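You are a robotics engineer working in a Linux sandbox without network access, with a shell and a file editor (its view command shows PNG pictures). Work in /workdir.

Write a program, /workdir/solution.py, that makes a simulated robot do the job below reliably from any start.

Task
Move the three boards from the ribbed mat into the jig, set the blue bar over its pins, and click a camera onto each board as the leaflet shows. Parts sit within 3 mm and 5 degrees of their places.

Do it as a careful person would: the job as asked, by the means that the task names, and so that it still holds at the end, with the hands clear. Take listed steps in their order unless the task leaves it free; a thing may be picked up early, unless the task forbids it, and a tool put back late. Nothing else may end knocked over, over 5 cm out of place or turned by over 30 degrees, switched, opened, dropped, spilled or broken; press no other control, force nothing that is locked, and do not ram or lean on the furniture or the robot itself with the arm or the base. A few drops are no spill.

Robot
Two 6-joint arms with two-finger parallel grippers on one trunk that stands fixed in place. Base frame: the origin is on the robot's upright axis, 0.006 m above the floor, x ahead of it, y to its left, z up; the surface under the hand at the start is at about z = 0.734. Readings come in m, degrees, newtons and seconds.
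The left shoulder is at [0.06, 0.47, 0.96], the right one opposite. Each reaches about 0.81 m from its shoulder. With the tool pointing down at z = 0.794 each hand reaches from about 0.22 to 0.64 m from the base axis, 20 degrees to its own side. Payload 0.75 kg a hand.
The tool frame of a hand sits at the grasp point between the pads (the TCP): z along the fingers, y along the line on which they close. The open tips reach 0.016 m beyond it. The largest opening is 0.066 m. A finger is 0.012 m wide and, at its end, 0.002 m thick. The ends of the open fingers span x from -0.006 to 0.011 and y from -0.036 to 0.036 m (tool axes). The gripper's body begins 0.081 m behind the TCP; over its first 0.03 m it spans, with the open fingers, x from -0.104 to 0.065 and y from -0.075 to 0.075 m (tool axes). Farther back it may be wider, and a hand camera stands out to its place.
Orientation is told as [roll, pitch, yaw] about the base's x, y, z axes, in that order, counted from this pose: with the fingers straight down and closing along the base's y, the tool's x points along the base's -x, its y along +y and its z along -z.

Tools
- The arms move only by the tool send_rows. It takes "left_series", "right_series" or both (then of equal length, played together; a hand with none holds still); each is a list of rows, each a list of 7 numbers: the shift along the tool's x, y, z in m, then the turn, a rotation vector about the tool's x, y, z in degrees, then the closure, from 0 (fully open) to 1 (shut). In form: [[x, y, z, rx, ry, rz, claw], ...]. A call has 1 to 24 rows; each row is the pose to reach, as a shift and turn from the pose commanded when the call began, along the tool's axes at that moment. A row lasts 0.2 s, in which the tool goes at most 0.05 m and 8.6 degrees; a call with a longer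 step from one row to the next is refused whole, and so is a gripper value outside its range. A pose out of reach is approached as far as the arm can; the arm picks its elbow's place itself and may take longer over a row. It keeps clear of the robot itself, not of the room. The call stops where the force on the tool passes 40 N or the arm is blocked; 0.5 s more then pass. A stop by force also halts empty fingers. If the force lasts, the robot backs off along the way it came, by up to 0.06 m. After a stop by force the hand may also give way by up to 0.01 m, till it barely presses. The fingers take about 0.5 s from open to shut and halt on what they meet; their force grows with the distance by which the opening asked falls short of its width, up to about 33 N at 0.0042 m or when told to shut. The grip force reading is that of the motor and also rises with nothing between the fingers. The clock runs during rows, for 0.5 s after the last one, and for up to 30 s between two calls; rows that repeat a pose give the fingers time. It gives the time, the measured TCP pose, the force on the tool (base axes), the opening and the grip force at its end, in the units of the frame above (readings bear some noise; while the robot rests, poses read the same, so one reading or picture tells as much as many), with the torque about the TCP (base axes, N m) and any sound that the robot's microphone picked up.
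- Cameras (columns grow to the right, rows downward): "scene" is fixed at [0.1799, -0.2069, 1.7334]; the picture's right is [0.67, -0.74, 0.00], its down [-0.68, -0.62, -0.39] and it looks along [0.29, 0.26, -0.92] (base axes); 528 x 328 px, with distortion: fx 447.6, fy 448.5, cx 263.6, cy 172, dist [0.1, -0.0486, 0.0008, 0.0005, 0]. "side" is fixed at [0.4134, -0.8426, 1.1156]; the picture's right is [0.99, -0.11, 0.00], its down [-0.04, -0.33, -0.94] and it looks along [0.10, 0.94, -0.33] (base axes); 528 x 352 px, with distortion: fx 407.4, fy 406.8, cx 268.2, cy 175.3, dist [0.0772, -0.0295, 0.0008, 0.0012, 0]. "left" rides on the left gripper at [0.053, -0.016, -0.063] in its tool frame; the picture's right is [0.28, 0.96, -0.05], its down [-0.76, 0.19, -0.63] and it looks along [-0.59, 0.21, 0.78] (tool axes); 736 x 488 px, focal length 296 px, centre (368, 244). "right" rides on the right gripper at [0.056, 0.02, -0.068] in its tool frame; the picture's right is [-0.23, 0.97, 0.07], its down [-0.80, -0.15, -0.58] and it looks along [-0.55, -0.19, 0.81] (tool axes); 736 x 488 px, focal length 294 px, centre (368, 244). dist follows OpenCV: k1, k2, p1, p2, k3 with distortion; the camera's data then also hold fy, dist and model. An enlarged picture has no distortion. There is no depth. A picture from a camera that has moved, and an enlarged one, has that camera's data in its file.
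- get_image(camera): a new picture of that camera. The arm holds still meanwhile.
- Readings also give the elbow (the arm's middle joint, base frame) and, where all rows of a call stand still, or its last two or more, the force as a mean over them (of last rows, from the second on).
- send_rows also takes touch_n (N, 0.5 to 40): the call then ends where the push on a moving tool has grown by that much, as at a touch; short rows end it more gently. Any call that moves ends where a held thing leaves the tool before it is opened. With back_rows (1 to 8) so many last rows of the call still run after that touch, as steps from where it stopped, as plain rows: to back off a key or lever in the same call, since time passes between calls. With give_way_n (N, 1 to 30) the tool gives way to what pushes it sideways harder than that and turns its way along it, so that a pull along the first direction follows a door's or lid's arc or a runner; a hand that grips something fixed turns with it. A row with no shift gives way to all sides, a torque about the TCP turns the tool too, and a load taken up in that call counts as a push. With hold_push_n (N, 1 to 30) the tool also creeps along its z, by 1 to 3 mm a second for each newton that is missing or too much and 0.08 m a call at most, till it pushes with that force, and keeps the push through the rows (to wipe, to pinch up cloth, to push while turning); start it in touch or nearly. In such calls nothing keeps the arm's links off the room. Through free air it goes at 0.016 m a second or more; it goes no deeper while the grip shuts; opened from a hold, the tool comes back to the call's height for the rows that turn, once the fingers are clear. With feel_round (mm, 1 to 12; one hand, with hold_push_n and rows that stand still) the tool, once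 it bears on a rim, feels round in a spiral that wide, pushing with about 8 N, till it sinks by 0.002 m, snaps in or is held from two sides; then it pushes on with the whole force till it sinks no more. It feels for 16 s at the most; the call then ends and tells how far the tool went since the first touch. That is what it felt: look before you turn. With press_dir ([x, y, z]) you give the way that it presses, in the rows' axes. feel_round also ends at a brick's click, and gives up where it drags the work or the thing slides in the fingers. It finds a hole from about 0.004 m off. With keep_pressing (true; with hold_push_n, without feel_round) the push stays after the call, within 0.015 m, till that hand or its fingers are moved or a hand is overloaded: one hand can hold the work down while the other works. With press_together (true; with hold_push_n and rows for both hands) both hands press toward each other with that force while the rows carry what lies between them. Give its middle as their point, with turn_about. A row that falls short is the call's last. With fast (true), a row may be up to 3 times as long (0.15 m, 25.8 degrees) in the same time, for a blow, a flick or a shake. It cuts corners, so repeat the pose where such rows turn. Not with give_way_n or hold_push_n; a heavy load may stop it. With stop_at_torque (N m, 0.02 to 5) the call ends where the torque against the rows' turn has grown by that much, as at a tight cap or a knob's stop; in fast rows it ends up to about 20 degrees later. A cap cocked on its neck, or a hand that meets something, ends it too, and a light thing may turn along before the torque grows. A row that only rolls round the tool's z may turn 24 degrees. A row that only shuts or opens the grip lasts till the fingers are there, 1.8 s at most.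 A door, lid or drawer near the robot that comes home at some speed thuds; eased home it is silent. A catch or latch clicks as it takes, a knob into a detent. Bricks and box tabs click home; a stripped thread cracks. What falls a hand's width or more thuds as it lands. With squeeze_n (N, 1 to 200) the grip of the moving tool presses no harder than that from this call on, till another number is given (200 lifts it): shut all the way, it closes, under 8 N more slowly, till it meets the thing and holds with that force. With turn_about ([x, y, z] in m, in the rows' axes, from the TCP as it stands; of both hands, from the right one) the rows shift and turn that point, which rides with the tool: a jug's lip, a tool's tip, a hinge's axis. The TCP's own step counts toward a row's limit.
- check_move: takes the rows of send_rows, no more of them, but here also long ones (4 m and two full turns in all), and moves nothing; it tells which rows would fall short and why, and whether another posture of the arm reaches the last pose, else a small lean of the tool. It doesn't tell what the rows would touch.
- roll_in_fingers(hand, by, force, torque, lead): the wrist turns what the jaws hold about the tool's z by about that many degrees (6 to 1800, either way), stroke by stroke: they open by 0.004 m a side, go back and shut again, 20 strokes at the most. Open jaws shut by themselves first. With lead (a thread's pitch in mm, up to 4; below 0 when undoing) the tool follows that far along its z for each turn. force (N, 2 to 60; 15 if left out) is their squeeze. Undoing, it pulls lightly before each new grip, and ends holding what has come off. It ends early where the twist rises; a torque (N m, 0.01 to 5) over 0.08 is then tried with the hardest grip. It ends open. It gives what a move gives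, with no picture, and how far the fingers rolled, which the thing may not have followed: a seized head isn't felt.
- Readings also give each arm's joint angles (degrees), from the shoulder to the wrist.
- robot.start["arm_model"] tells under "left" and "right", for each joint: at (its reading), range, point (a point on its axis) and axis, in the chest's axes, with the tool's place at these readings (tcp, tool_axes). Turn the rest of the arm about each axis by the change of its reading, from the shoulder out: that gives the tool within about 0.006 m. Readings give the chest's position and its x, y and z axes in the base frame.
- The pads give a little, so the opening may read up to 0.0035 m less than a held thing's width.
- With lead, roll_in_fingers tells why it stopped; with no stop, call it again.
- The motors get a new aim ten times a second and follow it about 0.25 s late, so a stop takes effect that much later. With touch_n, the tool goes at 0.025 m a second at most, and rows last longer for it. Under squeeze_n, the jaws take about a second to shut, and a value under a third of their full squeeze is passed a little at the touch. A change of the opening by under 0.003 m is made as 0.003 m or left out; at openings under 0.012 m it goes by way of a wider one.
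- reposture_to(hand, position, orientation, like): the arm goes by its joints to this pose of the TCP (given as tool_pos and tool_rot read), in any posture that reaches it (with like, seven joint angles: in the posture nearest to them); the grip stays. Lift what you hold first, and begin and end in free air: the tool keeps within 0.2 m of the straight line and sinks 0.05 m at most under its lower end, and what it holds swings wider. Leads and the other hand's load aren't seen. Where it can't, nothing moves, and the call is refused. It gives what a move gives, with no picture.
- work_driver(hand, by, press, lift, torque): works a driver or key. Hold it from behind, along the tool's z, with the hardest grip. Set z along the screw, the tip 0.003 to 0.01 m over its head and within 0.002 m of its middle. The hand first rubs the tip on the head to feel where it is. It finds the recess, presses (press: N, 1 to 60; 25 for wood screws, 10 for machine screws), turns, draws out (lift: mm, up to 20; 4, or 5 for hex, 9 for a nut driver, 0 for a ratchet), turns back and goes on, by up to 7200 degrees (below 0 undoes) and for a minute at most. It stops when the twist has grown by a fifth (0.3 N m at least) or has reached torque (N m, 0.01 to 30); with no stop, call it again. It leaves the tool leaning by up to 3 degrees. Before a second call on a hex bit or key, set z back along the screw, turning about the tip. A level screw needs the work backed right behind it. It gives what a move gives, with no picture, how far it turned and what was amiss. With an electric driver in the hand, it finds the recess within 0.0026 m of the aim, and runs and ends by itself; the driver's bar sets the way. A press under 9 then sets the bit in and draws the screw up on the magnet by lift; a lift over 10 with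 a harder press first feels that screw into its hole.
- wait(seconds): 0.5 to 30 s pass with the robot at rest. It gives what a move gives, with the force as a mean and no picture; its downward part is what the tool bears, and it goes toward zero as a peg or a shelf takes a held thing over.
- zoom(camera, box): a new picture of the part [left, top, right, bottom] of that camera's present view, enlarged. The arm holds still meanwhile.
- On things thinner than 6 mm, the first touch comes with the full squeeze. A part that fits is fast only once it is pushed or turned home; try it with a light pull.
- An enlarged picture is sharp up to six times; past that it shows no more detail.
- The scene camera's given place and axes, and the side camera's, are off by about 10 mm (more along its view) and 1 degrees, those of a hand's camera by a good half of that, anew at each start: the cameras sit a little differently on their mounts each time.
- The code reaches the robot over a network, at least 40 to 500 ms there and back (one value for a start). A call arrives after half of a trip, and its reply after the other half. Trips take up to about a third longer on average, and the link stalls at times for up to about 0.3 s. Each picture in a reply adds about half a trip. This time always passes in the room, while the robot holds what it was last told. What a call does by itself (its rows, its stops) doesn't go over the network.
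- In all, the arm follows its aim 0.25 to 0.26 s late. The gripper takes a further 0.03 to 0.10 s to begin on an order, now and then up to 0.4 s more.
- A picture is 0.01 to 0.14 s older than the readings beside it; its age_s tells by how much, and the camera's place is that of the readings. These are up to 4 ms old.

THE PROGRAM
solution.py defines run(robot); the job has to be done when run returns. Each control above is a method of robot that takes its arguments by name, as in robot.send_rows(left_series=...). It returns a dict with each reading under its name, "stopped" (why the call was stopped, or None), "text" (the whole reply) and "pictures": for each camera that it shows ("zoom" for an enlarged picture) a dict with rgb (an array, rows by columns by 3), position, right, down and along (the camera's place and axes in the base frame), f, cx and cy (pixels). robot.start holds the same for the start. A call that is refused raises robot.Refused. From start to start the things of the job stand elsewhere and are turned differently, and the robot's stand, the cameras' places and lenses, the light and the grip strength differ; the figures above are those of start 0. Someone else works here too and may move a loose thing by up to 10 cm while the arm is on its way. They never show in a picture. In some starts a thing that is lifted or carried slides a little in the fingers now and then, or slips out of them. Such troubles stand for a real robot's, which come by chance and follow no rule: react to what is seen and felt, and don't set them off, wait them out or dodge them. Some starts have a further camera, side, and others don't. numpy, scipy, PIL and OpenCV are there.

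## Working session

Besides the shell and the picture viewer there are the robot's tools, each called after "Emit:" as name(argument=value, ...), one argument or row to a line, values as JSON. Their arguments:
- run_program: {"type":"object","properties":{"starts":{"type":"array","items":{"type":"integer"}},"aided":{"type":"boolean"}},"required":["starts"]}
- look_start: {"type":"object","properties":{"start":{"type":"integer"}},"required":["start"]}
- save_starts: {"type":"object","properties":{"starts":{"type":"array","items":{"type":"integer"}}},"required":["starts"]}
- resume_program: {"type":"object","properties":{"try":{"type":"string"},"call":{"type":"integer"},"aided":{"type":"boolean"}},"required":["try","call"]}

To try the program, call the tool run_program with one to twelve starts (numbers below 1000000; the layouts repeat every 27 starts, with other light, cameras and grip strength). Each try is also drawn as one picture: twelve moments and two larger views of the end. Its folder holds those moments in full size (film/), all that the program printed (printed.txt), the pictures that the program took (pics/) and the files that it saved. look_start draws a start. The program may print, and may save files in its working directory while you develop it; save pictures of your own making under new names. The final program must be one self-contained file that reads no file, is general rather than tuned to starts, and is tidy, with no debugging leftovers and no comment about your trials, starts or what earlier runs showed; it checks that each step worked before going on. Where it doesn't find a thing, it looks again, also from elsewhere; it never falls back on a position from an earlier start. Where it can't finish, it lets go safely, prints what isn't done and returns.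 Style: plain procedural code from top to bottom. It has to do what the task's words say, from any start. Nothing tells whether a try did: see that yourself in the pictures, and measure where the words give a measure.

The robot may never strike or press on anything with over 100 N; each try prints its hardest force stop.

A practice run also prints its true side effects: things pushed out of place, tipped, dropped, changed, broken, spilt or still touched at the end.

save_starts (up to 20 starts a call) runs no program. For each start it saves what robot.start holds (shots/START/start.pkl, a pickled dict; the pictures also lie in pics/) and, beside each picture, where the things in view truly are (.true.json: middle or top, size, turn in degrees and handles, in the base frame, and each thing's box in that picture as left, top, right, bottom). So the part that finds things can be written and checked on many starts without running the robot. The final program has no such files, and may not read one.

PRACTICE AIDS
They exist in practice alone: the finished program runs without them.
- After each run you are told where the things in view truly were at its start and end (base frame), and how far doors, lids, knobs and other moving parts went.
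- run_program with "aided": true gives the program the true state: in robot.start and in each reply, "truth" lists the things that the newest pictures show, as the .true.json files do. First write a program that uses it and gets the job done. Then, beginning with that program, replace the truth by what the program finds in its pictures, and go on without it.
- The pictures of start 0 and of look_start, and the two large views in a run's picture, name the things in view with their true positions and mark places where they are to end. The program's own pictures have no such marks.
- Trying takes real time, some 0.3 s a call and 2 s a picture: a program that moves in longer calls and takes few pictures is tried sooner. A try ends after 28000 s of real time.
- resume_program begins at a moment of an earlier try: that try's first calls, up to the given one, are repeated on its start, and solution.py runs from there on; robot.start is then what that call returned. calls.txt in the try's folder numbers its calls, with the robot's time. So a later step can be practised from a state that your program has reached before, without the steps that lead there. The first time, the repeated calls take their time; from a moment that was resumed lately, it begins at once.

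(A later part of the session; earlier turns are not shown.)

```bash
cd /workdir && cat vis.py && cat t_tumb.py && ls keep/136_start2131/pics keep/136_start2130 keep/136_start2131
```

```text
"""Puts three terminal boards into the jig, sets the bar over its pins and clicks a camera onto each board.

All things are found and measured by fitting their edges in pictures of the hand cameras. The arms are soft and read
their poses some millimetres wrong, so each thing is steered to its seat by what the carrying hand itself sees.
A step that does not work out raises Mishap; the thing is then looked for anew and the step is tried again.
Lengths are in mm and angles in degrees; a pose or place is a 4x4 matrix.
"""
from itertools import product

import cv2
import numpy as np
from numpy.linalg import inv, norm
from scipy.spatial.transform import Rotation

# ---------------------------------------------------------------- poses


def pose(position=(0, 0, 0), turn=(0, 0, 0)):
    """The pose with that position and rotation vector."""
    place = np.eye(4)
    place[:3, :3] = Rotation.from_rotvec(turn, degrees=True).as_matrix()
    place[:3, 3] = position
    return place


def from_axes(axes, position):
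    return pose(1000 * np.array(position), Rotation.from_matrix(np.transpose(axes)).as_rotvec(degrees=True))


def raised(place, height):
    return pose((0, 0, height)) @ place


def turn_of(place):
    return Rotation.from_matrix(place[:3, :3]).as_rotvec(degrees=True)


def yaw_of(place):
    return np.degrees(np.arctan2(place[1, 0], place[0, 0]))


def apply(place, points):
    return np.asarray(points, float) @ place[:3, :3].T + place[:3, 3]


def distance(one, other):
    return norm((one - other)[:3, 3])


def corners_of(box):
    """The corners of a box given as x0, x1, y0, y1, z0, z1."""
    return np.array(list(product(box[:2], box[2:4], box[4:])))


# ---------------------------------------------------------------- shapes of the things
# A shape is a list of edge samples: point, direction, height of the foot below it, tint.
# The tint is the change of colour met when crossing the edge from its right to its left.

TINTS = np.float32([(.4, .4, .4), (-.4, -.4, -.4), (.5, .5, -1), (1, 0, -1),
                    (-1, 0, 1), (0, -1, 1), (0, -.2, 1), (.4, -.9, 1)])
LIGHT, DARK, YELLOW, ORANGE, STEEL, BLUE, SKY, ROYAL = range(8)


def line(start, end, tint, step, foot=None):
    start, end = np.array(start, float), np.array(end, float)
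    count = max(1, int(norm(end - start) / step))
    points = start + (end - start) * np.arange(1, count + 1)[:, None] / (count + 1)
    feet = points[:, 2] if foot is None else np.full(count, foot)
    return np.c_[points, np.tile((end - start) / norm(end - start), (count, 1)), feet, np.full(count, tint)]


def path(corners, tint, step):
    return np.vstack([line(start, end, tint, step) for start, end in zip(corners, corners[1:])])


def patch(x0, x1, y0, y1, z, tint, step, foot=None, sides=(0, 1, 2, 3)):
    corners = [(x0, y0, z), (x1, y0, z), (x1, y1, z), (x0, y1, z), (x0, y0, z)]
    return np.vstack([line(corners[i], corners[i + 1], tint, step, foot) for i in sides])


def disc(x, y, z, radius, tint, count, foot=None):
    angles = np.arange(count) * 2 * np.pi / count
    return np.array([(x + radius * cos, y + radius * sin, z, -sin, cos, 0, z if foot is None else foot, tint)
                     for cos, sin in zip(np.cos(angles), np.sin(angles))])


def white_frame(x0, x1, y0, y1, step):
    """A thin white line round a part on the board."""
    return np.vstack([patch(x0 - out, x1 + out, y0 - out, y1 + out, 0, tint, step)
                      for out, tint in ((.24, LIGHT), (-.24, DARK))])


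def moved(shape, place):
    points = apply(place, shape[:, :3])
    return np.c_[points, shape[:, 3:6] @ place[:3, :3].T, shape[:, 6] + points[:, 2] - shape[:, 2], shape[:, 7]]


def module_side(facing, plug_top, pitch):
    """A camera on its side, its lens facing that way along y; lying on its plug, it is pitched."""
    strips = [(-4.15, 4.15, -1.05, 2, 8.3, 8.3, LIGHT, range(4)), (-4.15, 4.15, -2.05, -1.05, 8.3, 8.3, DARK, (0, 2)),
              (-13.5, -6.7, -2.1, -1.75, 7.2, 1.1, ORANGE, (0, 2)),
              (-17.4, -13.5, -2.1, -1.75, plug_top, plug_top, ORANGE, (0, 2))]
    edges = [patch(x0, x1, *sorted((facing * y0, facing * y1)), top, tint, .4, foot, sides)
             for x0, x1, y0, y1, top, foot, tint, sides in strips]
    return moved(np.vstack(edges), pose((4.15, 0, 0), (0, pitch, 0)) @ pose((-4.15, 0, 0)))


def chamfered(face, crest, back):
    return (face, 0), (face, 16.2), (crest, 20.5), (back, 20.5), (back, 0)


def outline(corners, eye, tint, step):
    """The edges that bound a convex body as seen from eye."""
    shadow = (corners - eye)[:, :2] / (eye[2] - corners[:, 2:])
    ring = corners[cv2.convexHull(np.float32(shadow), returnPoints=False)[:, 0]]
    return path([*ring, ring[0]], tint, step)


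def bar_face(half):
    return np.vstack([patch(-148, 148, -half, half, 0, ROYAL, 3, sides=(0, 2)),
                      patch(-151.8, 151.8, -half, half, 0, ROYAL, 1, sides=(1, 3))])


def fingers_shape(width):
    corners = np.array([(12, 12.6, -9), (7.04, 1.66, 16), (7.04, .06, 16), (-2.94, .06, 16), (-17.06, 3.9, -24)])
    return np.vstack([path(((corners + (0, width / 2, 0)) * (1, side, 1))[::side], DARK, 0.8) for side in (1, -1)])


# A board's x runs from its keypad to its printer; z = 0 is its top face.
BOARD_ROUGH = np.vstack([
    patch(-60.8, -28.8, -30.1, 30.7, .5, LIGHT, 3), disc(46.5, 16.5, 4.5, 12.1, YELLOW, 24, foot=.6),
    disc(46.5, 16.5, 4.75, 9.85, STEEL, 20), patch(45, 53.5, -20.1, -11.9, 3.6, LIGHT, 3)])
BOARD_FINE = np.vstack(
    [disc(-33.1 - 7.6 * i, y, .67, 1, DARK, 8) for i in range(4) for y in (22, 7.8, -6.8, -21)]
    + [disc(-22.5, y, 0, 1.69, LIGHT, 12) for y in np.arange(-17, 19, 5)]
    + [disc(x, y, 0, 2.65, LIGHT, 16) for x, y in ((57.5, -23.1), (5.5, 27), (2.5, -26.5), (-25, 25.5), (-25.5, -24))]
    + [white_frame(-18, 26, -17, 24, 2), white_frame(28.38, 34.19, -13.84, -1.19, 1)])
# A camera module's x runs from its plug to its head, under whose middle the origin lies.
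MODULE_EDGES = np.vstack([
    disc(0, 0, 4.44, 3.27, DARK, 36, foot=4), disc(0, 0, 4.44, 1.33, BLUE, 12),
    patch(-15.86, -14.91, -7.4, 2.37, .79, LIGHT, .45), patch(-13.3, -5, -3.02, 3.02, .26, ORANGE, .6, sides=(0, 2)),
    line((-7.53, 2.3, .37), (-7.53, -2.3, .37), BLUE, .6),
    line((-13.5, -2.8, .79), (-13.5, 2.8, .79), STEEL, .6, foot=.26)])
MODULE_BACK_EDGES = np.vstack([
    patch(-3.5, 4.2, -4.2, 4.2, 4.44, LIGHT, .6, sides=(0, 1, 2)),
    path([(x, y, 4.44) for x, y in ((-5.05, 3), (-6.7, 1.8), (-6.7, -1.8), (-5.05, -3))], STEEL, .4),
    path([(x, y, 4.15) for x, y in ((-6, 3), (-13.5, 3), (-13.5, 8), (-17.45, 8), (-17.45, -3), (-6, -3))],
         ORANGE, .6)])
MODULE_SIDE_EDGES = {1: module_side(1, 12.2, 0), -1: module_side(-1, 7.2, 12.5)}
# The jig's x runs along the slots, away from the pins; z = 0 is the top of its plate.
SLOTS = (92, 0, -92)
JIG_EDGES = np.vstack(
    [patch(-105.7, 105.7, -155.7, 155.7, 0, ORANGE, 6, foot=-7.6)]
    + [patch(-87.6, 98, y - 21.8, y + 21.8, 9.7, STEEL, 6, foot=0, sides=(0, 1, 2)) for y in SLOTS])
JIG_POSTS = [np.array(corners) * (1, side, 1) + (0, slot, 0) for slot in SLOTS for side in (1, -1) for corners in (
    *([(x, y, z) for x in ends for y, z in chamfered(30.9, 33.5, 36.6)] for ends in ((-67.8, -58.7), (2.1, 14.2))),
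    [(x, y, z) for x, z in chamfered(24.7, 27.6, 29.8) for y in (27.9, 35)],
    [(x, y, z) for x, z in chamfered(-91.2, -94.3, -97.3) for y in (16, 25.1)])]
# The bar's x runs along it; z = 0 is whichever face is on top.
BAR_EDGES = np.vstack([bar_face(7.7), disc(-142, 0, 0, 4.72, DARK, 28), disc(142, 0, 0, 4.72, DARK, 28)])
BAR_SIDE_EDGES = np.vstack(
    [bar_face(5.7)] + [patch(x - 15, x + 15, -10.8, -6, -2, DARK, 1, foot=-14, sides=(0, 1, 3)) for x in SLOTS])
BAR_BACK_EDGES = np.vstack([BAR_EDGES] + [patch(x - 15, x + 15, -6, 6, 5, DARK, 1, foot=0) for x in SLOTS])
REST_EDGES = patch(-48, 48, -52, 52, 0, LIGHT, 4)
SAMPLE_CARD_EDGES = patch(-95, 69, -38, 46, -3, YELLOW, 3)

# ---------------------------------------------------------------- finding shapes in pictures
# A view is a picture with its camera's pose and lens; "open" marks the pixels that nothing known hides.

NARROWING = np.array([3, 2, 1.4, 1, 1])


def make_view(picture):
    return {"pose": from_axes([picture["right"], picture["down"], picture["along"]], picture["position"]),
            "f": picture["f"], "centre": np.array([picture["cx"], picture["cy"]]) - 0.5,
            "rgb": cv2.GaussianBlur(picture["rgb"].astype(np.float32), (0, 0), 0.7),
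            "open": np.ones(picture["rgb"].shape[:2], np.uint8)}


def pixels(view, local):
    """Pixels of points given in the camera's axes."""
    return local[..., :2] / np.maximum(local[..., 2:], 1) * view["f"] + view["centre"]


def sample(image, at):
    at = at.astype(np.float32)
    return cv2.remap(image, at[..., 0], at[..., 1], cv2.INTER_LINEAR)


def count_shown(view, place, edges):
    return sample(view["open"], pixels(view, apply(inv(view["pose"]) @ place, edges[None, :, :3]))).sum()


def silhouette(shape, eye):
    """Edge points as seen from eye: a side that faces it shows its foot."""
    points = shape[:, :3].copy()
    facing = np.cross(eye - points, shape[:, 3:6])[:, 2] > 0
    points[facing, 2] = shape[facing, 6]
    return points


def in_linear_light(strips):
    """Undoes the camera's gamma, by which blur makes the bright, narrow bar look wider and thus nearer."""
    level = strips.mean((1, 2), keepdims=True) + 10
    return level / 2.2 * (strips / level) ** 2.2


def match_edges(view, shape, place, reach):
    """Looks across each edge of the shape for the step in colour that belongs to it."""
    to_camera = inv(view["pose"]) @ place
    points = silhouette(shape, inv(to_camera)[:3, 3])
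    local = apply(to_camera, points)
    at = pixels(view, local)
    shown = (sample(view["open"], at[None])[0] > 0) & (local[:, 2] > 10)
    points, local, at, shape = points[shown], local[shown], at[shown], shape[shown]
    if not shown.any():
        return points, at, at, np.zeros(0, bool)
    along = pixels(view, local + 0.1 * shape[:, 3:6] @ to_camera[:3, :3].T) - at
    along /= norm(along, axis=1, keepdims=True)
    across = np.c_[along[:, 1], -along[:, 0]]
    span = int(np.clip(reach * view["f"] / np.median(local[:, 2]), 2, 40)) + 2
    steps = np.arange(-span, span + 1)
    crossings = at[:, None] + steps[:, None] * across[:, None]
    strip = sum(sample(view["rgb"], crossings + k * along[:, None]) for k in (-1, 0, 1)) / 3
    if np.mean(shape[:, 7] == ROYAL) > 0.25:
        strip = in_linear_light(strip)
    rise = np.einsum("nsc,nc->ns", strip[:, 2:] - strip[:, :-2], TINTS[shape[:, 7].astype(int)])
    before, here, after = rise[:, :-2], rise[:, 1:-1], rise[:, 2:]
    merit = np.sqrt(here * ((here >= before) & (here > after) & (here > 7))) * np.exp(-(steps[2:-2] / span) ** 2)
    best = np.arange(len(at)), merit.argmax(1)
    offset = steps[2:-2][best[1]] + (before - after)[best] / np.minimum(2 * (before - 2 * here + after)[best], -1e-6)
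    return points, at + offset[:, None] * across, across, merit[best] > 0


def fit(sights, guess, reaches, leeway=(15, 15, 15, 3, 3, 10), place=None, least=0):
    """The pose at which the shapes lie on their edges in the views, and the share of the edges that was found.

    The share is of those in sight, or of the least expected. The leeway tells how far the guess may be off.
    """
    place = guess if place is None else place
    stiffness = 1 / np.square(leeway)
    for reach in reaches:
        matches = [match_edges(view, shape, place, reach) for view, shape in sights]
        for _ in range(3):
            drift = inv(guess) @ place
            normal, pull, hits = np.diag(stiffness), stiffness * np.r_[drift[:3, 3], turn_of(drift)], []
            for (view, _), (points, edge, across, found) in zip(sights, matches):
                to_camera = inv(view["pose"]) @ place
                local = apply(to_camera, points)
                scale = view["f"] / local[:, 2]
                error = ((pixels(view, local) - edge) * across).sum(1)
                inward = -(across * local[:, :2]).sum(1) / local[:, 2]
                slope = scale[:, None] * np.c_[across, inward] @ to_camera[:3, :3]
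                slope = np.c_[slope, np.radians(np.cross(points, slope))]
                spread = np.maximum(0.6, reach * scale / 2.5)
                weight = found / (1 + (error / spread) ** 2) ** 2 / (2 * spread) ** 2
                normal += slope.T @ (slope * weight[:, None])
                pull += slope.T @ (weight * error)
                hits += list(found & (abs(error) < np.maximum(1, reach * scale / 2)))
            change = -np.linalg.solve(normal, pull)
            place = place @ pose(change[:3], change[3:])
    return place, np.sum(hits) / max(len(hits), least, 60)


def best_of(results):
    return max(results, key=lambda result: result[1])


def top_view(view, frame, half, grain):
    """The picture laid on the plane z = 0 of frame: rows run along y, columns along x."""
    xs, ys = (np.arange(-n, n + 1) * grain for n in np.ceil(np.divide(half, grain)))
    local = apply(inv(view["pose"]) @ frame, np.stack(np.broadcast_arrays(xs, ys[:, None], 0), -1))
    at = pixels(view, local)
    blur = 0.4 * grain * view["f"] / norm(view["pose"][:3, 3] - frame[:3, 3])
    shown = cv2.erode(sample(view["open"], at) * (local[..., 2] > 10), np.ones((5, 5)))
    return sample(cv2.GaussianBlur(view["rgb"], (0, 0), blur), at), shown


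def scan(view, shape, guess, reach, twist, grain, count=1):
    """The likeliest poses of the shape in its plane, within reach and twist of the guess."""
    eye = apply(inv(guess), view["pose"][:3, 3])
    rim = int(norm(shape[:, :3], axis=1).max() * 1.2 / grain) + 2
    turns = np.linspace(-twist, twist, 2 * int(twist * rim / 150) + 3)
    image, shown = top_view(view, guess, np.ones(2) * reach + rim * grain, grain)
    image = cv2.GaussianBlur(image, (0, 0), 1)
    angles = np.arange(16) * np.pi / 8
    answer = {}
    for tint in np.unique(shape[:, 7]):
        down, right = np.gradient(image @ TINTS[int(tint)])
        gain = shown / (np.hypot(down, right) + 1 + image.mean(2) / 25)
        answer[tint] = [((right * np.cos(a) + down * np.sin(a)) * gain).astype(np.float32) for a in angles]
    size = np.subtract(shown.shape, 2 * rim)
    best, best_turn = np.full(size, -1e9, np.float32), np.zeros(size)
    for turn in turns:
        turned = pose(turn=(0, 0, turn))
        points = silhouette(shape, apply(inv(turned), eye))
        points = apply(turned, [points, points + shape[:, 3:6]])
        points, onward = eye + (points - eye) * eye[2] / (eye[2] - points[..., 2:])
        cells = np.clip(np.round(points[:, :2] / grain).astype(int) + rim, 0, 2 * rim)
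        facing = np.round(np.arctan2((onward - points)[:, 0], (points - onward)[:, 1]) * 8 / np.pi).astype(int) % 16
        score = np.zeros(size, np.float32)
        for (x, y), way, tint in zip(cells, facing, shape[:, 7]):
            score += answer[tint][way][y:y + size[0], x:x + size[1]]
        best_turn[score > best] = turn
        best = np.maximum(best, score)
    best -= np.float32(0.06 * best.max() * norm(np.indices(size).T / size - 0.5, axis=2).T)
    places = []
    for _ in range(count):
        y, x = np.unravel_index(best.argmax(), size)
        shift = grain * np.array([x - size[1] // 2, y - size[0] // 2, 0])
        places.append(guess @ pose(shift, (0, 0, best_turn[y, x])))
        cv2.circle(best, (int(x), int(y)), rim // 2, -1e9, -1)
    return places


def yellow_spots(rgb):
    """The middle and radius of each yellow spot; also of pale ones, since glare washes the colour out."""
    red, green, blue = np.moveaxis(rgb, -1, 0)
    spots = []
    for paleness in 0.58, 0.8:
        yellow = np.uint8((blue < paleness * green) & (red > 0.9 * green) & (red < 1.24 * green))
        spots += cv2.findContours(cv2.dilate(yellow, np.ones((5, 5))), cv2.RETR_EXTERNAL, cv2.CHAIN_APPROX_NONE)[0]
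    return [cv2.minEnclosingCircle(spot) for spot in spots]


def tumbled_boards(view, bench):
    """Poses for boards that lie askew: any yellow spot may be a coin cell, with the white keypad some way from it."""
    angles = list(product(range(-50, 51, 10), range(-48, 25, 6), range(0, 360, 3)))
    turns = Rotation.from_euler("xyz", angles, degrees=True)
    square, coin = patch(-1, 1, -1, 1, 0, LIGHT, .3)[:, :3], np.array([46.5, 16.5, 3])
    rims = [(square * (16 + out, 30 + out, 1) - (44.8, 0, 0) - coin) @ turns.inv().as_matrix() for out in (-3, 3)]
    whiteness, places = view["rgb"].min(2), []
    for middle, radius in yellow_spots(view["rgb"]):
        fits = []
        for blur in (1.5, 2.5, 3.5, 4.5):
            centre = apply(view["pose"], np.r_[middle - view["centre"], view["f"]] * 12.2 / max(radius - blur, 1))
            if -20 < centre[2] - bench < 140:
                inside, outside = (sample(whiteness, pixels(view, apply(inv(view["pose"]), centre + rim)))
                                   for rim in rims)
                for turn in turns[np.argsort((outside - inside).clip(-60).sum(1))[:4]].as_rotvec(degrees=True):
                    fits.append(fit([(view, BOARD_ROUGH)], pose(centre, turn) @ pose(-coin), (6, 4.5, 3, 2, 1.5)))
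        places += [place for place, _ in sorted(fits, key=lambda result: result[1])[-2:]]
    return places


def shape_from(eye, edges, kind):
    """The edges, with the outlines of the kind's posts, as far as none of its covers hides them from eye."""
    shape = np.vstack([edges] + [outline(post, eye, SKY, 3) for post in kind.get("posts", ())])
    for frame, box in kind.get("covers", ()):
        start, ends = apply(inv(frame), eye), apply(inv(frame), silhouette(shape, eye))
        crossings = (np.reshape(box, (3, 2)).T[:, None] - start) / (ends - start)
        entering, leaving = crossings.min(0).max(1), crossings.max(0).min(1)
        shape = shape[(entering > leaving) | (leaving > 0.999)]
    return shape


def jog(view, kind, place, share):
    """A poor fit may rest on part of the edges only, so it is tried anew, turned and moved about those."""
    eye = apply(inv(place), view["pose"][:3, 3])
    stages = [(shape_from(eye, edges, kind), grain) for edges, grain in kind["stages"]]
    least, leeway = count_shown(view, place, stages[-1][0]), (15, 15, 10, kind["sway"], 3, 5)
    while 0.1 < share < 0.65:
        points, _, _, found = match_edges(view, stages[-1][0], place, 2 * stages[-1][1])
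        pivot, results = points[found].sum(0) / max(found.sum(), 1), []
        for sign, (shift, *turn) in product((1, -1), np.diag([0.05, 2 * kind["sway"], 4, 4])):
            trial = start = place @ pose(pivot + sign * shift * (eye - pivot), sign * np.array(turn)) @ pose(-pivot)
            for shape, grain in stages:
                trial, merit = fit([(view, shape)], start, grain * NARROWING, leeway, trial, least)
            results.append((trial, merit))
        if best_of(results)[1] < share + 0.025:
            break
        place, share = best_of(results)
    return place, share


def home_in(view, kind, guesses, reach, twist):
    """Scans and fits ever finer shapes round one guess after another; gives the best pose and its share of edges."""
    along, across = np.ones(2) * reach
    stages = [stage for stage in kind["stages"][:-1] if along > 2.5 * stage[1]] + kind["stages"][-1:]
    leeway = (along, across, min(along / 3, 10), kind["sway"], 2, twist)
    results, merits = [], []
    for guess in guesses:
        place, near = guess, (reach, twist)
        for stage, (edges, grain) in enumerate(stages):
            shape = shape_from(apply(inv(place), view["pose"][:3, 3]), edges, kind)
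            place = scan(view, shape, place, *near, grain)[0]
            prior = prior if stage else place
            least = count_shown(view, guesses[0], shape) if along <= 5 else 0
            place, share = fit([(view, shape)], prior, grain * NARROWING, leeway, place, least)
            near = (2 * grain, 2)
        results.append(jog(view, kind, place, share))
        strays = [norm((inv(start) @ results[-1][0])[:3, 3] / (along, across, along)) for start in (guess, guesses[0])]
        merits.append(results[-1][1] - 0.02 * strays[0] - 0.02 * min(strays[1], 3))
        if max(merits) > 0.83 - 0.05 * min(len(results), 3):
            break
    return results[np.argmax(merits)]
import json, pickle, sys
from job import *
np.set_printoptions(suppress=True, precision=1, linewidth=200)
def load(f):
    p = json.load(open(f[:-4] + '.json')); p['rgb'] = cv2.imread(f)[..., ::-1]
    return make_view(p)
if __name__ == '__main__':
    st = pickle.load(open('keep/132_start2107/state142.pkl', 'rb'))
    print('bench', st['bench'], [(t['kind'], t['place'][:3, 3].round().tolist(), 'seat' in t) for t in st['things']])
    v = load('keep/132_start2107/pics/197_zoom.png')
    shape, grain = BOARD['stages'][0]
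    reaches, leeway = grain * np.array([6, 4, 3, 2, 1.4, 1]), (40, 40, 20, 4, 4, 15)
    for name, gs in [('t', tumbled_boards(v, st['bench']))] + [(top, scan(v, shape, pose((590, -50, st['bench'] + top)), 150, 180, grain, 6)) for top in (20, 45)]:
        for g in gs:
            p, s = best_of(fit([(v, shape)], g @ pose(turn=(0, 0, yaw)), reaches, leeway) for yaw in (0, 90))
            print(name, g[:3, 3], turn_of(g), '->', p[:3, 3], turn_of(p), round(s, 2))
    im = v['rgb'].astype(np.uint8).copy(); im[yellow(v['rgb'])] = (255, 0, 255)
    cv2.imwrite('v/a.png', cv2.resize(np.hstack([v['rgb'].astype(np.uint8)[240:, 240:520], im[240:, 240:520]]), None, fx=2.3, fy=2.3)[..., ::-1])
keep/136_start2130:
calls.txt
pics
printed.txt

keep/136_start2131:
calls.txt
pics
printed.txt

keep/136_start2131/pics:
c464.json
c464.png
c466.json
c466.png
c467.json
c467.png
c468.json
c468.png
c492.json
c492.png
```

```bash
cd /workdir && sed -n 1,420p job.py
```

```text
from mot import *

# ---------------------------------------------------------------- the things of the job
# A thing has a "kind" and a "place"; while held, a "grip" (the hand's pose in its frame) and the "side" that holds it;
# once in place, a "seat" in the jig's frame. A kind tells, in the thing's own frame:
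#   seeing    stages: ever finer shapes, each with its grain     tops: heights over the bench at which it may lie
#             sway: doubt of its roll     proof: share of edges that proves it     apart: least distance of two
#             field: half the width of a view that searches for it     needed: how many the job takes
#   taking    boxes: its bulk     foot: its height when it lies on the bench     grips: the grips to choose from
#             width, opening, release: the fingers' gap when holding, nearing and leaving it     squeeze: in N
#             grip_stops: heights over the grip at which the hand halts, with the play allowed aside and in height
#   carrying  take_tilts, put_tilts: slight tilts allowed for the sake of reach     travel: the hand's height
#             way_in, way_down: the poses by which it nears its seat, or the bench
#   seating   descent: heights at which it is lined up, to within play     probing: lengthwise shift at a new try
#             seating: forces to press with, each with a radius to rattle by
#             proud, slack: how high, and how far off in x, y and yaw, it may be seen when it is home


def make_grips(point, leans, flips=(0, 180), headings=(0,)):
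    """Grips across the thing's y axis, with the fingers' lowest corner at the point, turned by each heading."""
    corners = 5 * np.sin(np.radians(leans))
    leaning = [pose(np.add(point, (corner, 0, abs(corner))), (0, -lean, 0)) for lean, corner in zip(leans, corners)]
    return np.array([pose(turn=(0, 0, heading)) @ tips @ pose(turn=(0, 0, flip)) @ DOWN
                     for tips, flip, heading in product(leaning, flips, headings)])


def make_tilts(rolls, pitches=(0,), yaws=(0,), slight=(3, 6, 6), least=0):
    """Tilts, each with a cost that grows from the least as its angles pass those that count as slight."""
    return [(pose(turn=(0, 0, angles[2])) @ pose(turn=(*angles[:2], 0)), least + norm(np.divide(angles, slight)) ** 2)
            for angles in product(rolls, pitches, yaws)]


def laying_out(*steps):
    """A lifted board's printer hangs from its hinge, so the board comes down nose up and backwards to lay it out."""
    return [pose((61 + ahead, 0, height), (0, -tilt, 0)) @ pose((-61, 0, 0)) for ahead, height, tilt in steps]


BOARD = {
    "name": "board", "stages": [(BOARD_ROUGH, 1.5), (BOARD_FINE, .3)],
    "tops": (20, 45), "sway": 2, "proof": .6, "apart": 45, "field": 150, "needed": 3,
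    "boxes": [(-62, 61, -31, 31, -5.5, 4), (61, 130, -41, 41, -5.5, 35), (61, 100, -41, 41, -66, 0)], "foot": 6.3,
    "grips": np.vstack([make_grips((4, .45, -4.2), range(-15, 46, 5)),
                        make_grips((4, .45, -4.2), (-35, -25), flips=(0,))]),
    "width": 61, "opening": WIDEST, "release": WIDEST, "squeeze": 200, "grip_stops": [(0, 1.5, 1)],
    "take_tilts": make_tilts((-2, 0, 2)), "put_tilts": make_tilts(range(-6, 7, 3)), "travel": 145,
    "way_in": laying_out((25, 62, 15), (0, 42, 8), (0, 24, 0)),
    "way_down": laying_out((70, 80, 15), (30, 52, 15), (0, 31, 0), (0, 15, 0)),
    "descent": (12, 7), "play": .6, "probing": 0, "seating": [(7, 2), (7, 4)], "proud": 1.2, "slack": (2, 2, 4.4)}
BAR = {
    "name": "bar", "stages": [(BAR_EDGES, 2), (BAR_EDGES, .6)],
    "tops": (17, 45), "sway": .05, "proof": .62, "apart": 100, "field": 200, "needed": 1,
    "boxes": [(-152, 152, -8, 8, -15, 0)], "foot": 17,
    "grips": make_grips((-77, 0, -10), (0, 5, 10), flips=(180,), headings=(0, 180)),
    "width": 16, "opening": 36, "release": 36, "squeeze": 200, "grip_stops": [(0, 1.5, 1)],
    "take_tilts": make_tilts(range(-15, 16, 5)), "put_tilts": make_tilts(range(-15, 16, 5)), "travel": 110,
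    "way_in": [pose((0, 0, 54)), pose((0, 0, 40))], "way_down": [pose((0, 0, 20))],
    "descent": (32, 28), "play": .6, "probing": 4, "seating": [(5, 2), (5, 3), (5, 3)],
    "proud": 5, "slack": (12, 3, 1.5)}
CAMERA = {
    "name": "camera", "stages": [(MODULE_EDGES, .5), (MODULE_EDGES, .2)],
    "tops": (9, 28, 47), "sway": 2, "proof": .68, "apart": 25, "field": 70, "needed": 3,
    "boxes": [(-17.4, -13.5, -8.1, 3.1, -.3, .9), (-13.5, -4, -3.1, 3.1, -.3, .4), (-4.2, 4.2, -4.2, 4.2, -.3, 4.5)],
    "foot": .3, "grips": make_grips((0, 0, 1.2), range(-30, 46, 5)),
    "width": 8.3, "opening": 17, "release": 15, "squeeze": 32, "grip_stops": [(0, 1.5, 1)],
    "take_tilts": make_tilts((-4, 0, 4), (-5, 0, 5), range(-15, 16, 5)),
    "put_tilts": [*make_tilts(np.linspace(-4.5, 4.5, 7), (-8, -4, 0, 4), (-1, 0, 1), slight=(3, 6, 2)),
                  *make_tilts(range(-18, 19, 2), (-4, -2, 0), slight=(6, 4, 2), least=5.5)],
    "travel": 95, "way_in": [pose((0, 0, 28)), pose((0, 0, 14))], "way_down": [pose((0, 0, 18))],
    "descent": (7,), "play": .8, "probing": 0, "seating": [(2, 0)], "proud": 2.9, "slack": (1.2, 1.2, 1.9)}
JIG = {
    "name": "jig", "stages": [(JIG_EDGES, 3), (JIG_EDGES, .6)], "posts": JIG_POSTS, "covers": [],
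    "tops": (8,), "sway": 2, "proof": .6, "apart": 100,
    "boxes": [(-106, 106, -156, 156, -8, 21), (-86, -70, 134, 150, 0, 44), (-86, -70, -150, -134, 0, 44)]}
REST = {
    "name": "module rest", "stages": [(REST_EDGES, 2), (REST_EDGES, .7)],
    "tops": (15,), "sway": 2, "proof": .82, "apart": 100, "boxes": [(-48, 48, -52, 52, -15, 0)]}

# A fallen bar is held nearer its middle; "righted" tells what a quarter turn makes of it.
FIRM_BAR = {**BAR, "grips": make_grips((-46, 0, -11), (0, 5, 10), flips=(180,), headings=(0, 180)),
            "grip_stops": [(0, 6, 7)]}
BAR_ON_SIDE = {**FIRM_BAR, "stages": [(BAR_SIDE_EDGES, 2), (BAR_SIDE_EDGES, .6)], "sway": 1, "width": 12,
               "righted": (FIRM_BAR, pose((0, 6, -8), (-90, 0, 0)))}
BAR_ON_BACK = {**FIRM_BAR, "stages": [(BAR_BACK_EDGES, 2), (BAR_BACK_EDGES, .6)], "sway": 1,
               "righted": (BAR_ON_SIDE, pose((0, 8, -6), (-90, 0, 0)))}
# Among a board's parts the fingers have little room beside a camera.
CAMERA_ON_BOARD = {**CAMERA, "grips": make_grips((0, 0, 1.4), range(-30, 46, 5)), "opening": 13, "release": 11.5,
                   "grip_stops": [(6, .6, 1.5), (0, 1.5, 1)]}
CAMERA_ON_BACK = {**CAMERA_ON_BOARD, "stages": [(MODULE_BACK_EDGES, .5), (MODULE_BACK_EDGES, .25)], "proof": .74,
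                  "release": 15}
# A camera on its side is stood on the bench; the hand leaves it by "way_out", so that a finger tips it upright.
CAMERAS_ON_SIDE = [{**CAMERA, "stages": [(edges, .35), (edges, .22)], "proof": .76, "width": 5, "squeeze": 15,
                    "grips": make_grips((0, 0, 4), range(-30, 46, 5)), "opening": 14, "release": 12,
                    "way_out": pose((0, -15 * facing, 7))} for facing, edges in MODULE_SIDE_EDGES.items()]

IN_SLOT = [pose((-30, y, 16)) for y in SLOTS]
ON_PINS = [pose((-77.8, 0, 32), (0, 0, turn)) for turn in (90, -90)]
ON_BOARD = pose((46.77, -5.02, 1.35))
ON_FLEX = pose((-8.9, 0, .4)) @ make_grips((0, 0, 0), (40, 45, 50), flips=(180,), headings=range(-30, 31, 15))
ON_SHIELD = pose((13, 2, 2)) @ make_grips((0, 0, 0), (30, 35, 40), flips=(180,), headings=range(-30, 31, 15))
ON_TOP = pose((0, 0, 3)) @ make_grips((0, 0, 0), (0, 15, 30), headings=range(0, 360, 20))
PLATFORM = (np.eye(4), (-500, 205, -800, 800, 0, 845))  # the robot's own
PAST_PLATFORM = 270  # from here on it hides nothing from a hand that looks down
BEHIND_JIG = (160, 600, -900, 900, 0, 300)
MAT_UNDER_BOARD = (-80, 80, -50, 50, -20, -6)
SAMPLE_BOARD = (-95, 69, -38, 46, -8, 5)
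BENCH_POINTS = [(490, 230), (500, -100), (340, -150), (500, -340), (350, 90),
                (500, 80), (430, 380), (380, -380), (600, 330), (600, -420)]  # views that cover all that is in reach
DOUBTS = [(0, 0, 0, 0), (12, -10, 0, 0), (12, 10, 0, 0),
          (30, 0, 5, 0), (30, 0, -5, 0), (30, 0, 0, 5), (30, 0, 0, -5)]  # least reach, height, roll, pitch
ROUGH_BENCH = 740  # its height for the first look round; it is then measured
TRAVEL_HEIGHT = 100
PRESSING_ROLL = 5  # a camera that is rolled further does not snap in
TRIES = 30
MOST_KNOCKS = 4  # stops by force; after more, going on is likelier to do harm than good


def postures(kind):
    """The ways in which a thing of the kind may be found lying."""
    if kind["name"] == "bar":
        return BAR, BAR_ON_SIDE, BAR_ON_BACK
    return (kind, CAMERA_ON_BACK, *CAMERAS_ON_SIDE) if kind is CAMERA_ON_BOARD else (kind,)


def things_of(cell, kind):
    return [thing for thing in cell["things"] if thing["kind"]["name"] == kind["name"]]


def doubles(cell, thing, apart):
    """Tells whether the thing is but another sighting of a known one; seated ones are given a wide berth."""
    return any(distance(other["place"], thing["place"]) < max(apart, 45 * ("seat" in other))
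               for other in things_of(cell, thing["kind"]) if other is not thing)


def usable(things):
    return [thing for thing in things if "aside" not in thing]


# ---------------------------------------------------------------- planning


def obstacles(cell, but=None):
    others = [thing for thing in cell["things"] if thing is not but]
    return cell["fixed"] + [(thing["place"], box) for thing in others for box in thing["kind"]["boxes"]]


def clearance(places, points, blocks):
    """For each of the places, how near the points that ride on it come to any block."""
    room = np.full(len(places), 100.0)
    for frame, (x0, x1, y0, y1, _, top) in blocks:
        relative = inv(frame) @ places
        x, y, z = np.swapaxes(relative[:, :3, :3] @ points.T + relative[:, :3, 3:], 0, 1)
        room = np.minimum(room, np.max([x0 - x, x - x1, y0 - y, y - y1, z - top], axis=0).min(1))
    return room


def hand_points(opening):
    half = *product((28, -28), range(15, 76, 15), [80]), (-106, 25, 111), (-85, 25, 118), (56, 28, 72), (66, 28, 88)
    body = [(x, side * y, -depth) for side in (1, -1) for x, y, depth in half]
    corners = np.vstack([finger_corners(opening, side, (25, 36, 47, 58, 69)) for side in (1, -1)])
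    return np.vstack([body, corners, (corners[::2] + corners[1::2]) / 2])


def outline_points(kind):
    return np.array([(x, y, box[4]) for box in kind["boxes"]
                     for x in np.linspace(*box[:2], 7) for y in np.linspace(*box[2:4], 3)])


def backed_off(hands, height):
    """Hand poses that much higher: the first 30 mm straight up, the rest half way back along the fingers."""
    hands = np.array(hands)
    slant = np.maximum(np.asarray(height) - 30, 0)[..., None] / 2
    hands[..., :2, 3] += slant * hands[..., :2, 2] / hands[..., 2:3, 2]
    hands[..., 2, 3] += height
    return hands


def aloft(cell, hands, height=TRAVEL_HEIGHT):
    return backed_off(hands, np.maximum(cell["bench"] + height - hands[..., 2, 3], 0))


def strain(cell, side, thing, places, grips, way=()):
    """Grows as taking the thing, or putting it by that way, brings the hand near the arm's limits or other things."""
    kind = thing["kind"]
    stations = [places @ step @ grips for step in (*way[:1], np.eye(4))]
    reach = np.min([spare_reach(side, hands) for hands in (*stations, aloft(cell, stations[0], kind["travel"]))], 0)
    room = np.min([clearance(hands, hand_points(kind["opening"]), obstacles(cell, thing)) for hands in stations], 0)
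    return np.exp(np.minimum((12 - reach) / 5, 20)) + np.exp(np.minimum((8 - room) / 4, 20))


def awkwardness(grips):
    """Fingers that stand upright hold best, and a camera that looks straight down sees best."""
    lean, slant = np.degrees(np.arccos(np.clip(-grips[:, 2, :3] @ [[0, -.6], [0, 0], [1, .8]], -1, 1))).T
    return (lean / 40) ** 2 + (slant / 42) ** 4


def eased(cell, side, thing, place, grips, way=()):
    """For each grip, the least strain with the thing at the place, and the slight tilt that gives it."""
    tilts = thing["kind"]["put_tilts" if way else "take_tilts"]
    costs = np.array([cost + strain(cell, side, thing, place @ tilt, grips, way) for tilt, cost in tilts])
    return costs.min(0), [tilts[i][0] for i in costs.argmin(0)]


def winding(side, hands):
    """The turn of the wrist's last joint, scaled so that a change of it counts as a cost."""
    return joints_for(side, hands.reshape(-1, 4, 4))[:, 5] / 200


def free_spots(cell, thing):
    """Some thousand places on the bare bench for the thing, and how cramped each is."""
    kind = thing["kind"]
    turns = np.array([pose((0, 0, cell["bench"] + kind["foot"]), (0, 0, yaw)) for yaw in range(0, 360, 10)])
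    spots = np.vstack([pose((x, y, 0)) @ turns for x in range(250, 480, 10) for y in range(-300, 301, 15)])
    blocks = [block for block in obstacles(cell, thing) if block is not cell["floor"]]
    room = np.min([clearance(spots @ pose((ahead, 0, 0)), outline_points(kind) * (1, 1, 0) - (0, 0, 50), blocks)
                   for ahead in (0, kind["way_down"][0][0, 3] * 0.6)], axis=0)
    free = np.random.default_rng(0).permutation(np.flatnonzero(room >= min(0, room.max())))[:4000]
    elbow_room = clearance(spots[free] @ DOWN, hand_points(WIDEST), [PLATFORM])
    return spots[free], np.exp((30 - room[free]) / 8) + 4 * np.exp(-elbow_room / 35)


def plan(cell, thing, seats):
    """The best arm and grip for moving the thing, and its seat; or a free spot, if it has to be taken anew there."""
    kind, place = thing["kind"], thing["place"]
    if "grip" in thing:
        grips, takes = np.array([thing["grip"], *kind["grips"]]), {(thing["side"], 0): 0}
    else:
        grips = kind["grips"]
        takes = {(side, i): cost for side in SHOULDERS
                 for i, cost in enumerate(awkwardness(grips) + eased(cell, side, thing, place, grips)[0])}
    if "righted" in kind or "way_out" in kind or kind is CAMERA_ON_BACK:
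        side, i = min(takes, key=takes.get)
        return {"cost": takes[side, i], "side": side, "grip": grips[i]}
    puts, ways = [], []
    for side, seat in product(SHOULDERS, seats):
        goal = cell["jig"]["place"] @ seat
        wound = winding(side, goal @ grips)
        carrying = abs(wound - winding(side, place @ grips)) + 6 * thing.get("misses", 0)
        for i, cost in enumerate(awkwardness(grips) + eased(cell, side, thing, goal, grips, kind["way_in"])[0]):
            puts.append((cost, side, i, wound[i]))
            ways.append({"cost": takes.get((side, i), np.inf) + carrying[i] + cost,
                         "side": side, "grip": grips[i], "seat": seat})
    relay_cost = 4 + 4 * thing.get("relays", 0) + 4 * ("grip" in thing)
    if min(way["cost"] for way in ways) > min(takes.values()) + min(puts)[0] + relay_cost:
        spots, cramped = free_spots(cell, thing)
        onward = np.min([strain(cell, side, thing, spots, grips[i]) + abs(wound - winding(side, spots @ grips[i]))
                         + cost for cost, side, i, wound in sorted(puts)[:5]], axis=0)
        for side, i in sorted(takes, key=takes.get)[:8]:
            costs = (takes[side, i] + abs(winding(side, spots @ grips[i]) - winding(side, place @ grips[i]))
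                     + strain(cell, side, thing, spots, grips[i], kind["way_down"]) + cramped + onward + relay_cost)
            ways.append({"cost": costs.min(), "side": side, "grip": grips[i], "spot": spots[costs.argmin()]})
    return min(ways, key=lambda way: way["cost"])


# ---------------------------------------------------------------- moving about


def travel(cell, arm, goal, height=TRAVEL_HEIGHT, load=()):
    """Takes the hand to the goal at travel height, turning it round in the open if need be."""
    side = arm["side"]
    if arm["hand"][2, 3] < cell["bench"] + height - 15:
        withdraw(cell, arm, height)
    start, routes, merits = arm["hand"], [], []
    for spin in (0, 1, -1):
        routes.append(direct := between(start, goal, 30, spin))
        for skip in (0, len(direct) // 4):
            turning = np.array(direct[skip:len(direct) - skip])
            turning[:, :2, 3] = 390, 0.6 * SHOULDERS[side][1]
            routes.append([*between(start, turning[0], 30), *turning[1:], *between(turning[-1], goal, 30)])
    for route in routes:
        hands = np.array([start, *route])
        jump = abs(np.diff(joints_for(side, hands), axis=0)).max()
        room = clearance(hands[1:], np.vstack([hand_points(arm["width"]), *load]), cell["fixed"]).min()
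        merits.append(min(10, spare_reach(side, hands[1:]).min(), room, 40 - jump) - len(route) / 20)
    drive(arm, joints_for(side, np.array(routes[np.argmax(merits)])), 45)


def withdraw(cell, arm, height):
    hand = arm["hand"]
    glide(arm, raised(hand, 30), aloft(cell, hand, max(height, hand[2, 3] + 31 - cell["bench"])))


def park(cell, arm):
    place = pose((300, 1.1 * SHOULDERS[arm["side"]][1], 950)) @ DOWN
    if distance(arm["hand"], place) > 30:
        travel(cell, arm, place)


def use(cell, side):
    """The arm of that side, with the other one out of its way."""
    park(cell, cell["arms"][OTHER[side]])
    return cell["arms"][side]


def lower(arm, depth, step):
    """Lowers the hand till it bears on something; tells whether it does."""
    start = arm["hand"]
    while start[2, 3] - arm["hand"][2, 3] < depth:
        height = arm["hand"][2, 3]
        nudge(arm, raised(start, height - start[2, 3] - step), free=False)
        if height - arm["hand"][2, 3] < step / 2:
            return True
    return False


def plumb(arm, place, grip):
    """The hand's goal for that grip on a level place; the way is turned back by as much as the wrist is read askew."""
    askew = np.clip(np.degrees(np.cross(place[:3, 2], (0, 0, 1))), -6, 6)
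    way = (place @ grip - arm["hand"])[:3, 3]
    return pose(apply(pose(turn=askew), way) - way) @ place @ grip


def close_in(arm, goal, play, height_play):
    """Nudges the hand till it stands at the goal; it isn't lifted for a trifle, as the shoulder jerks when reversed."""
    sunk = 0
    for tries in range(10):
        nudge(arm, raised(goal, sunk))
        *aside, above = (arm["hand"] - goal)[:3, 3]
        if norm(aside) < play * 1.1 ** tries and abs(above) < height_play + tries / 4:
            return
        if above > 8:
            break
        sunk = above if -height_play < above < 0 else 0
    raise Mishap("the hand did not get to its goal")


def touch(arm, goal):
    """Sets the hand down on what lies under it at the goal."""
    for _ in range(5):
        close_in(arm, raised(goal, 5), 0.7, 2)
        nudge(arm, raised(goal, -1.5), free=False)
        if distance(arm["hand"], goal) < 1.4:
            return
    raise Mishap("the fingers did not land where they should")


def sink(arm, goal):
    """Lowers the hand toward the goal as far as it gets, in steps so short that it hardly veers where it is held up."""
    gap = np.inf
    while gap > 11 and (arm["hand"] - goal)[2, 3] < gap - 4:
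        gap = (arm["hand"] - goal)[2, 3]
        nudge(arm, raised(goal, gap - 8 if gap > 11 else 0), free=False)


# ---------------------------------------------------------------- looking


def hide_thing(view, thing):
    for box in thing["kind"]["boxes"]:
        hide(view, apply(thing["place"], corners_of(box)))


def sight(arm, kind, guesses, reach, twist, cover=None):
    """Looks closely for a thing near the guesses; gives its pose and how well it was made out."""
    edges = kind["stages"][-1][0]
    margins = np.max(reach) * corners_of((-1, 1, -1, 1, 0, 0))
    view = arm["view"] = look(arm, apply(guesses[0], np.vstack([edges[:, :3] + margin for margin in margins])))
    if cover:
        hide_thing(view, cover)
    return home_in(view, kind, guesses, reach, twist)


def locate(arm, thing, reach, twist=4, cover=None, guesses=()):
    """Brings the thing's place up to date; the wider the reach, the more its height and tilt are in doubt too."""
    doubts = [pose((0, 0, height), (roll, pitch, 0)) for least, height, roll, pitch in DOUBTS if np.max(reach) >= least]
    place, share = sight(arm, thing["kind"], guesses or thing["place"] @ doubts, reach, twist, cover)
    if share < thing["kind"]["proof"] - 0.2:
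        raise Mishap(f"the {thing['kind']['name']} was not seen where it was expected")
    thing["place"] = place


def in_sight(arm, thing):
    """Tells whether the fingers leave enough of the thing in view to measure it."""
    return count_shown(blank_view(arm), thing["place"], thing["kind"]["stages"][-1][0]) >= 45


def crosswise_edges(arm, thing):
    """Which of the thing's crosswise edges show in the last picture; only they tell where it lies lengthwise."""
    edges = thing["kind"]["stages"][-1][0]
    return match_edges(arm["view"], edges[abs(edges[:, 4]) > 0.7], thing["place"], 0.5)[3]


def admit(cell, arm, thing):
    """Adds the thing to those known, unless it is part of the sample, which is told by its card and left alone."""
    name, board = thing["kind"]["name"], thing["place"]
    if name == "camera":
        board = pose(board[:3, 3], (0, 0, yaw_of(board))) @ inv(ON_BOARD)
    if name in ("board", "camera"):
        view = look(arm, apply(board, 1.3 * corners_of(SAMPLE_BOARD)))
        if fit([(view, SAMPLE_CARD_EDGES)], board, (8, 6, 4, 3, 2))[1] > 0.65:
            cell["fixed"].append((board, SAMPLE_BOARD))
            return
    cell["things"].append(thing)


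def discover(cell, arm, view, kind, guesses, count):
    """Adds the things of the kind that lie at the guesses, each checked close up, till that many are known."""
    shape, grain = kind["stages"][0]
    reach = (45, 10) if kind["name"] == "bar" else 5 * grain
    reaches, leeway = grain * np.array([6, 4, 3, 2, 1.4, 1]), (40, 40, 20, 2 * kind["sway"], 4, 15)
    for guess in guesses:
        place, share = best_of(fit([(view, shape)], guess @ pose(turn=(0, 0, yaw)), reaches, leeway) for yaw in (0, 90))
        taken = doubles(cell, {"kind": kind, "place": place}, kind["apart"])
        if len(things_of(cell, kind)) >= count or share < 0.6 or taken or abs(place - guess)[2, 3] > 45:
            continue
        sightings = []
        for posture in postures(kind):
            seen, share = sight(arm, posture, [place, place @ pose(turn=(0, 0, 180))], reach, 5)
            thing = {"kind": posture, "place": seen}
            if share > posture["proof"] and not doubles(cell, thing, 15) and abs(seen - guess)[2, 3] < 45:
                sightings.append((thing, (share - 0.6) * len(posture["stages"][-1][0])))
        if sightings:
            admit(cell, arm, best_of(sightings)[0])


def overlook(cell, side, point, height):
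    """Brings the hand to where its camera looks down on the point between the fingers."""
    arm = use(cell, side)
    x, y = point - SHOULDERS[side][:2]
    facing = pose((*SHOULDERS[side][:2], cell["bench"] + height), (0, 0, np.degrees(np.arctan2(y, x))))
    out = np.clip(np.hypot(x, y) - 0.25 * height, 260, 560 - 0.2 * height)
```

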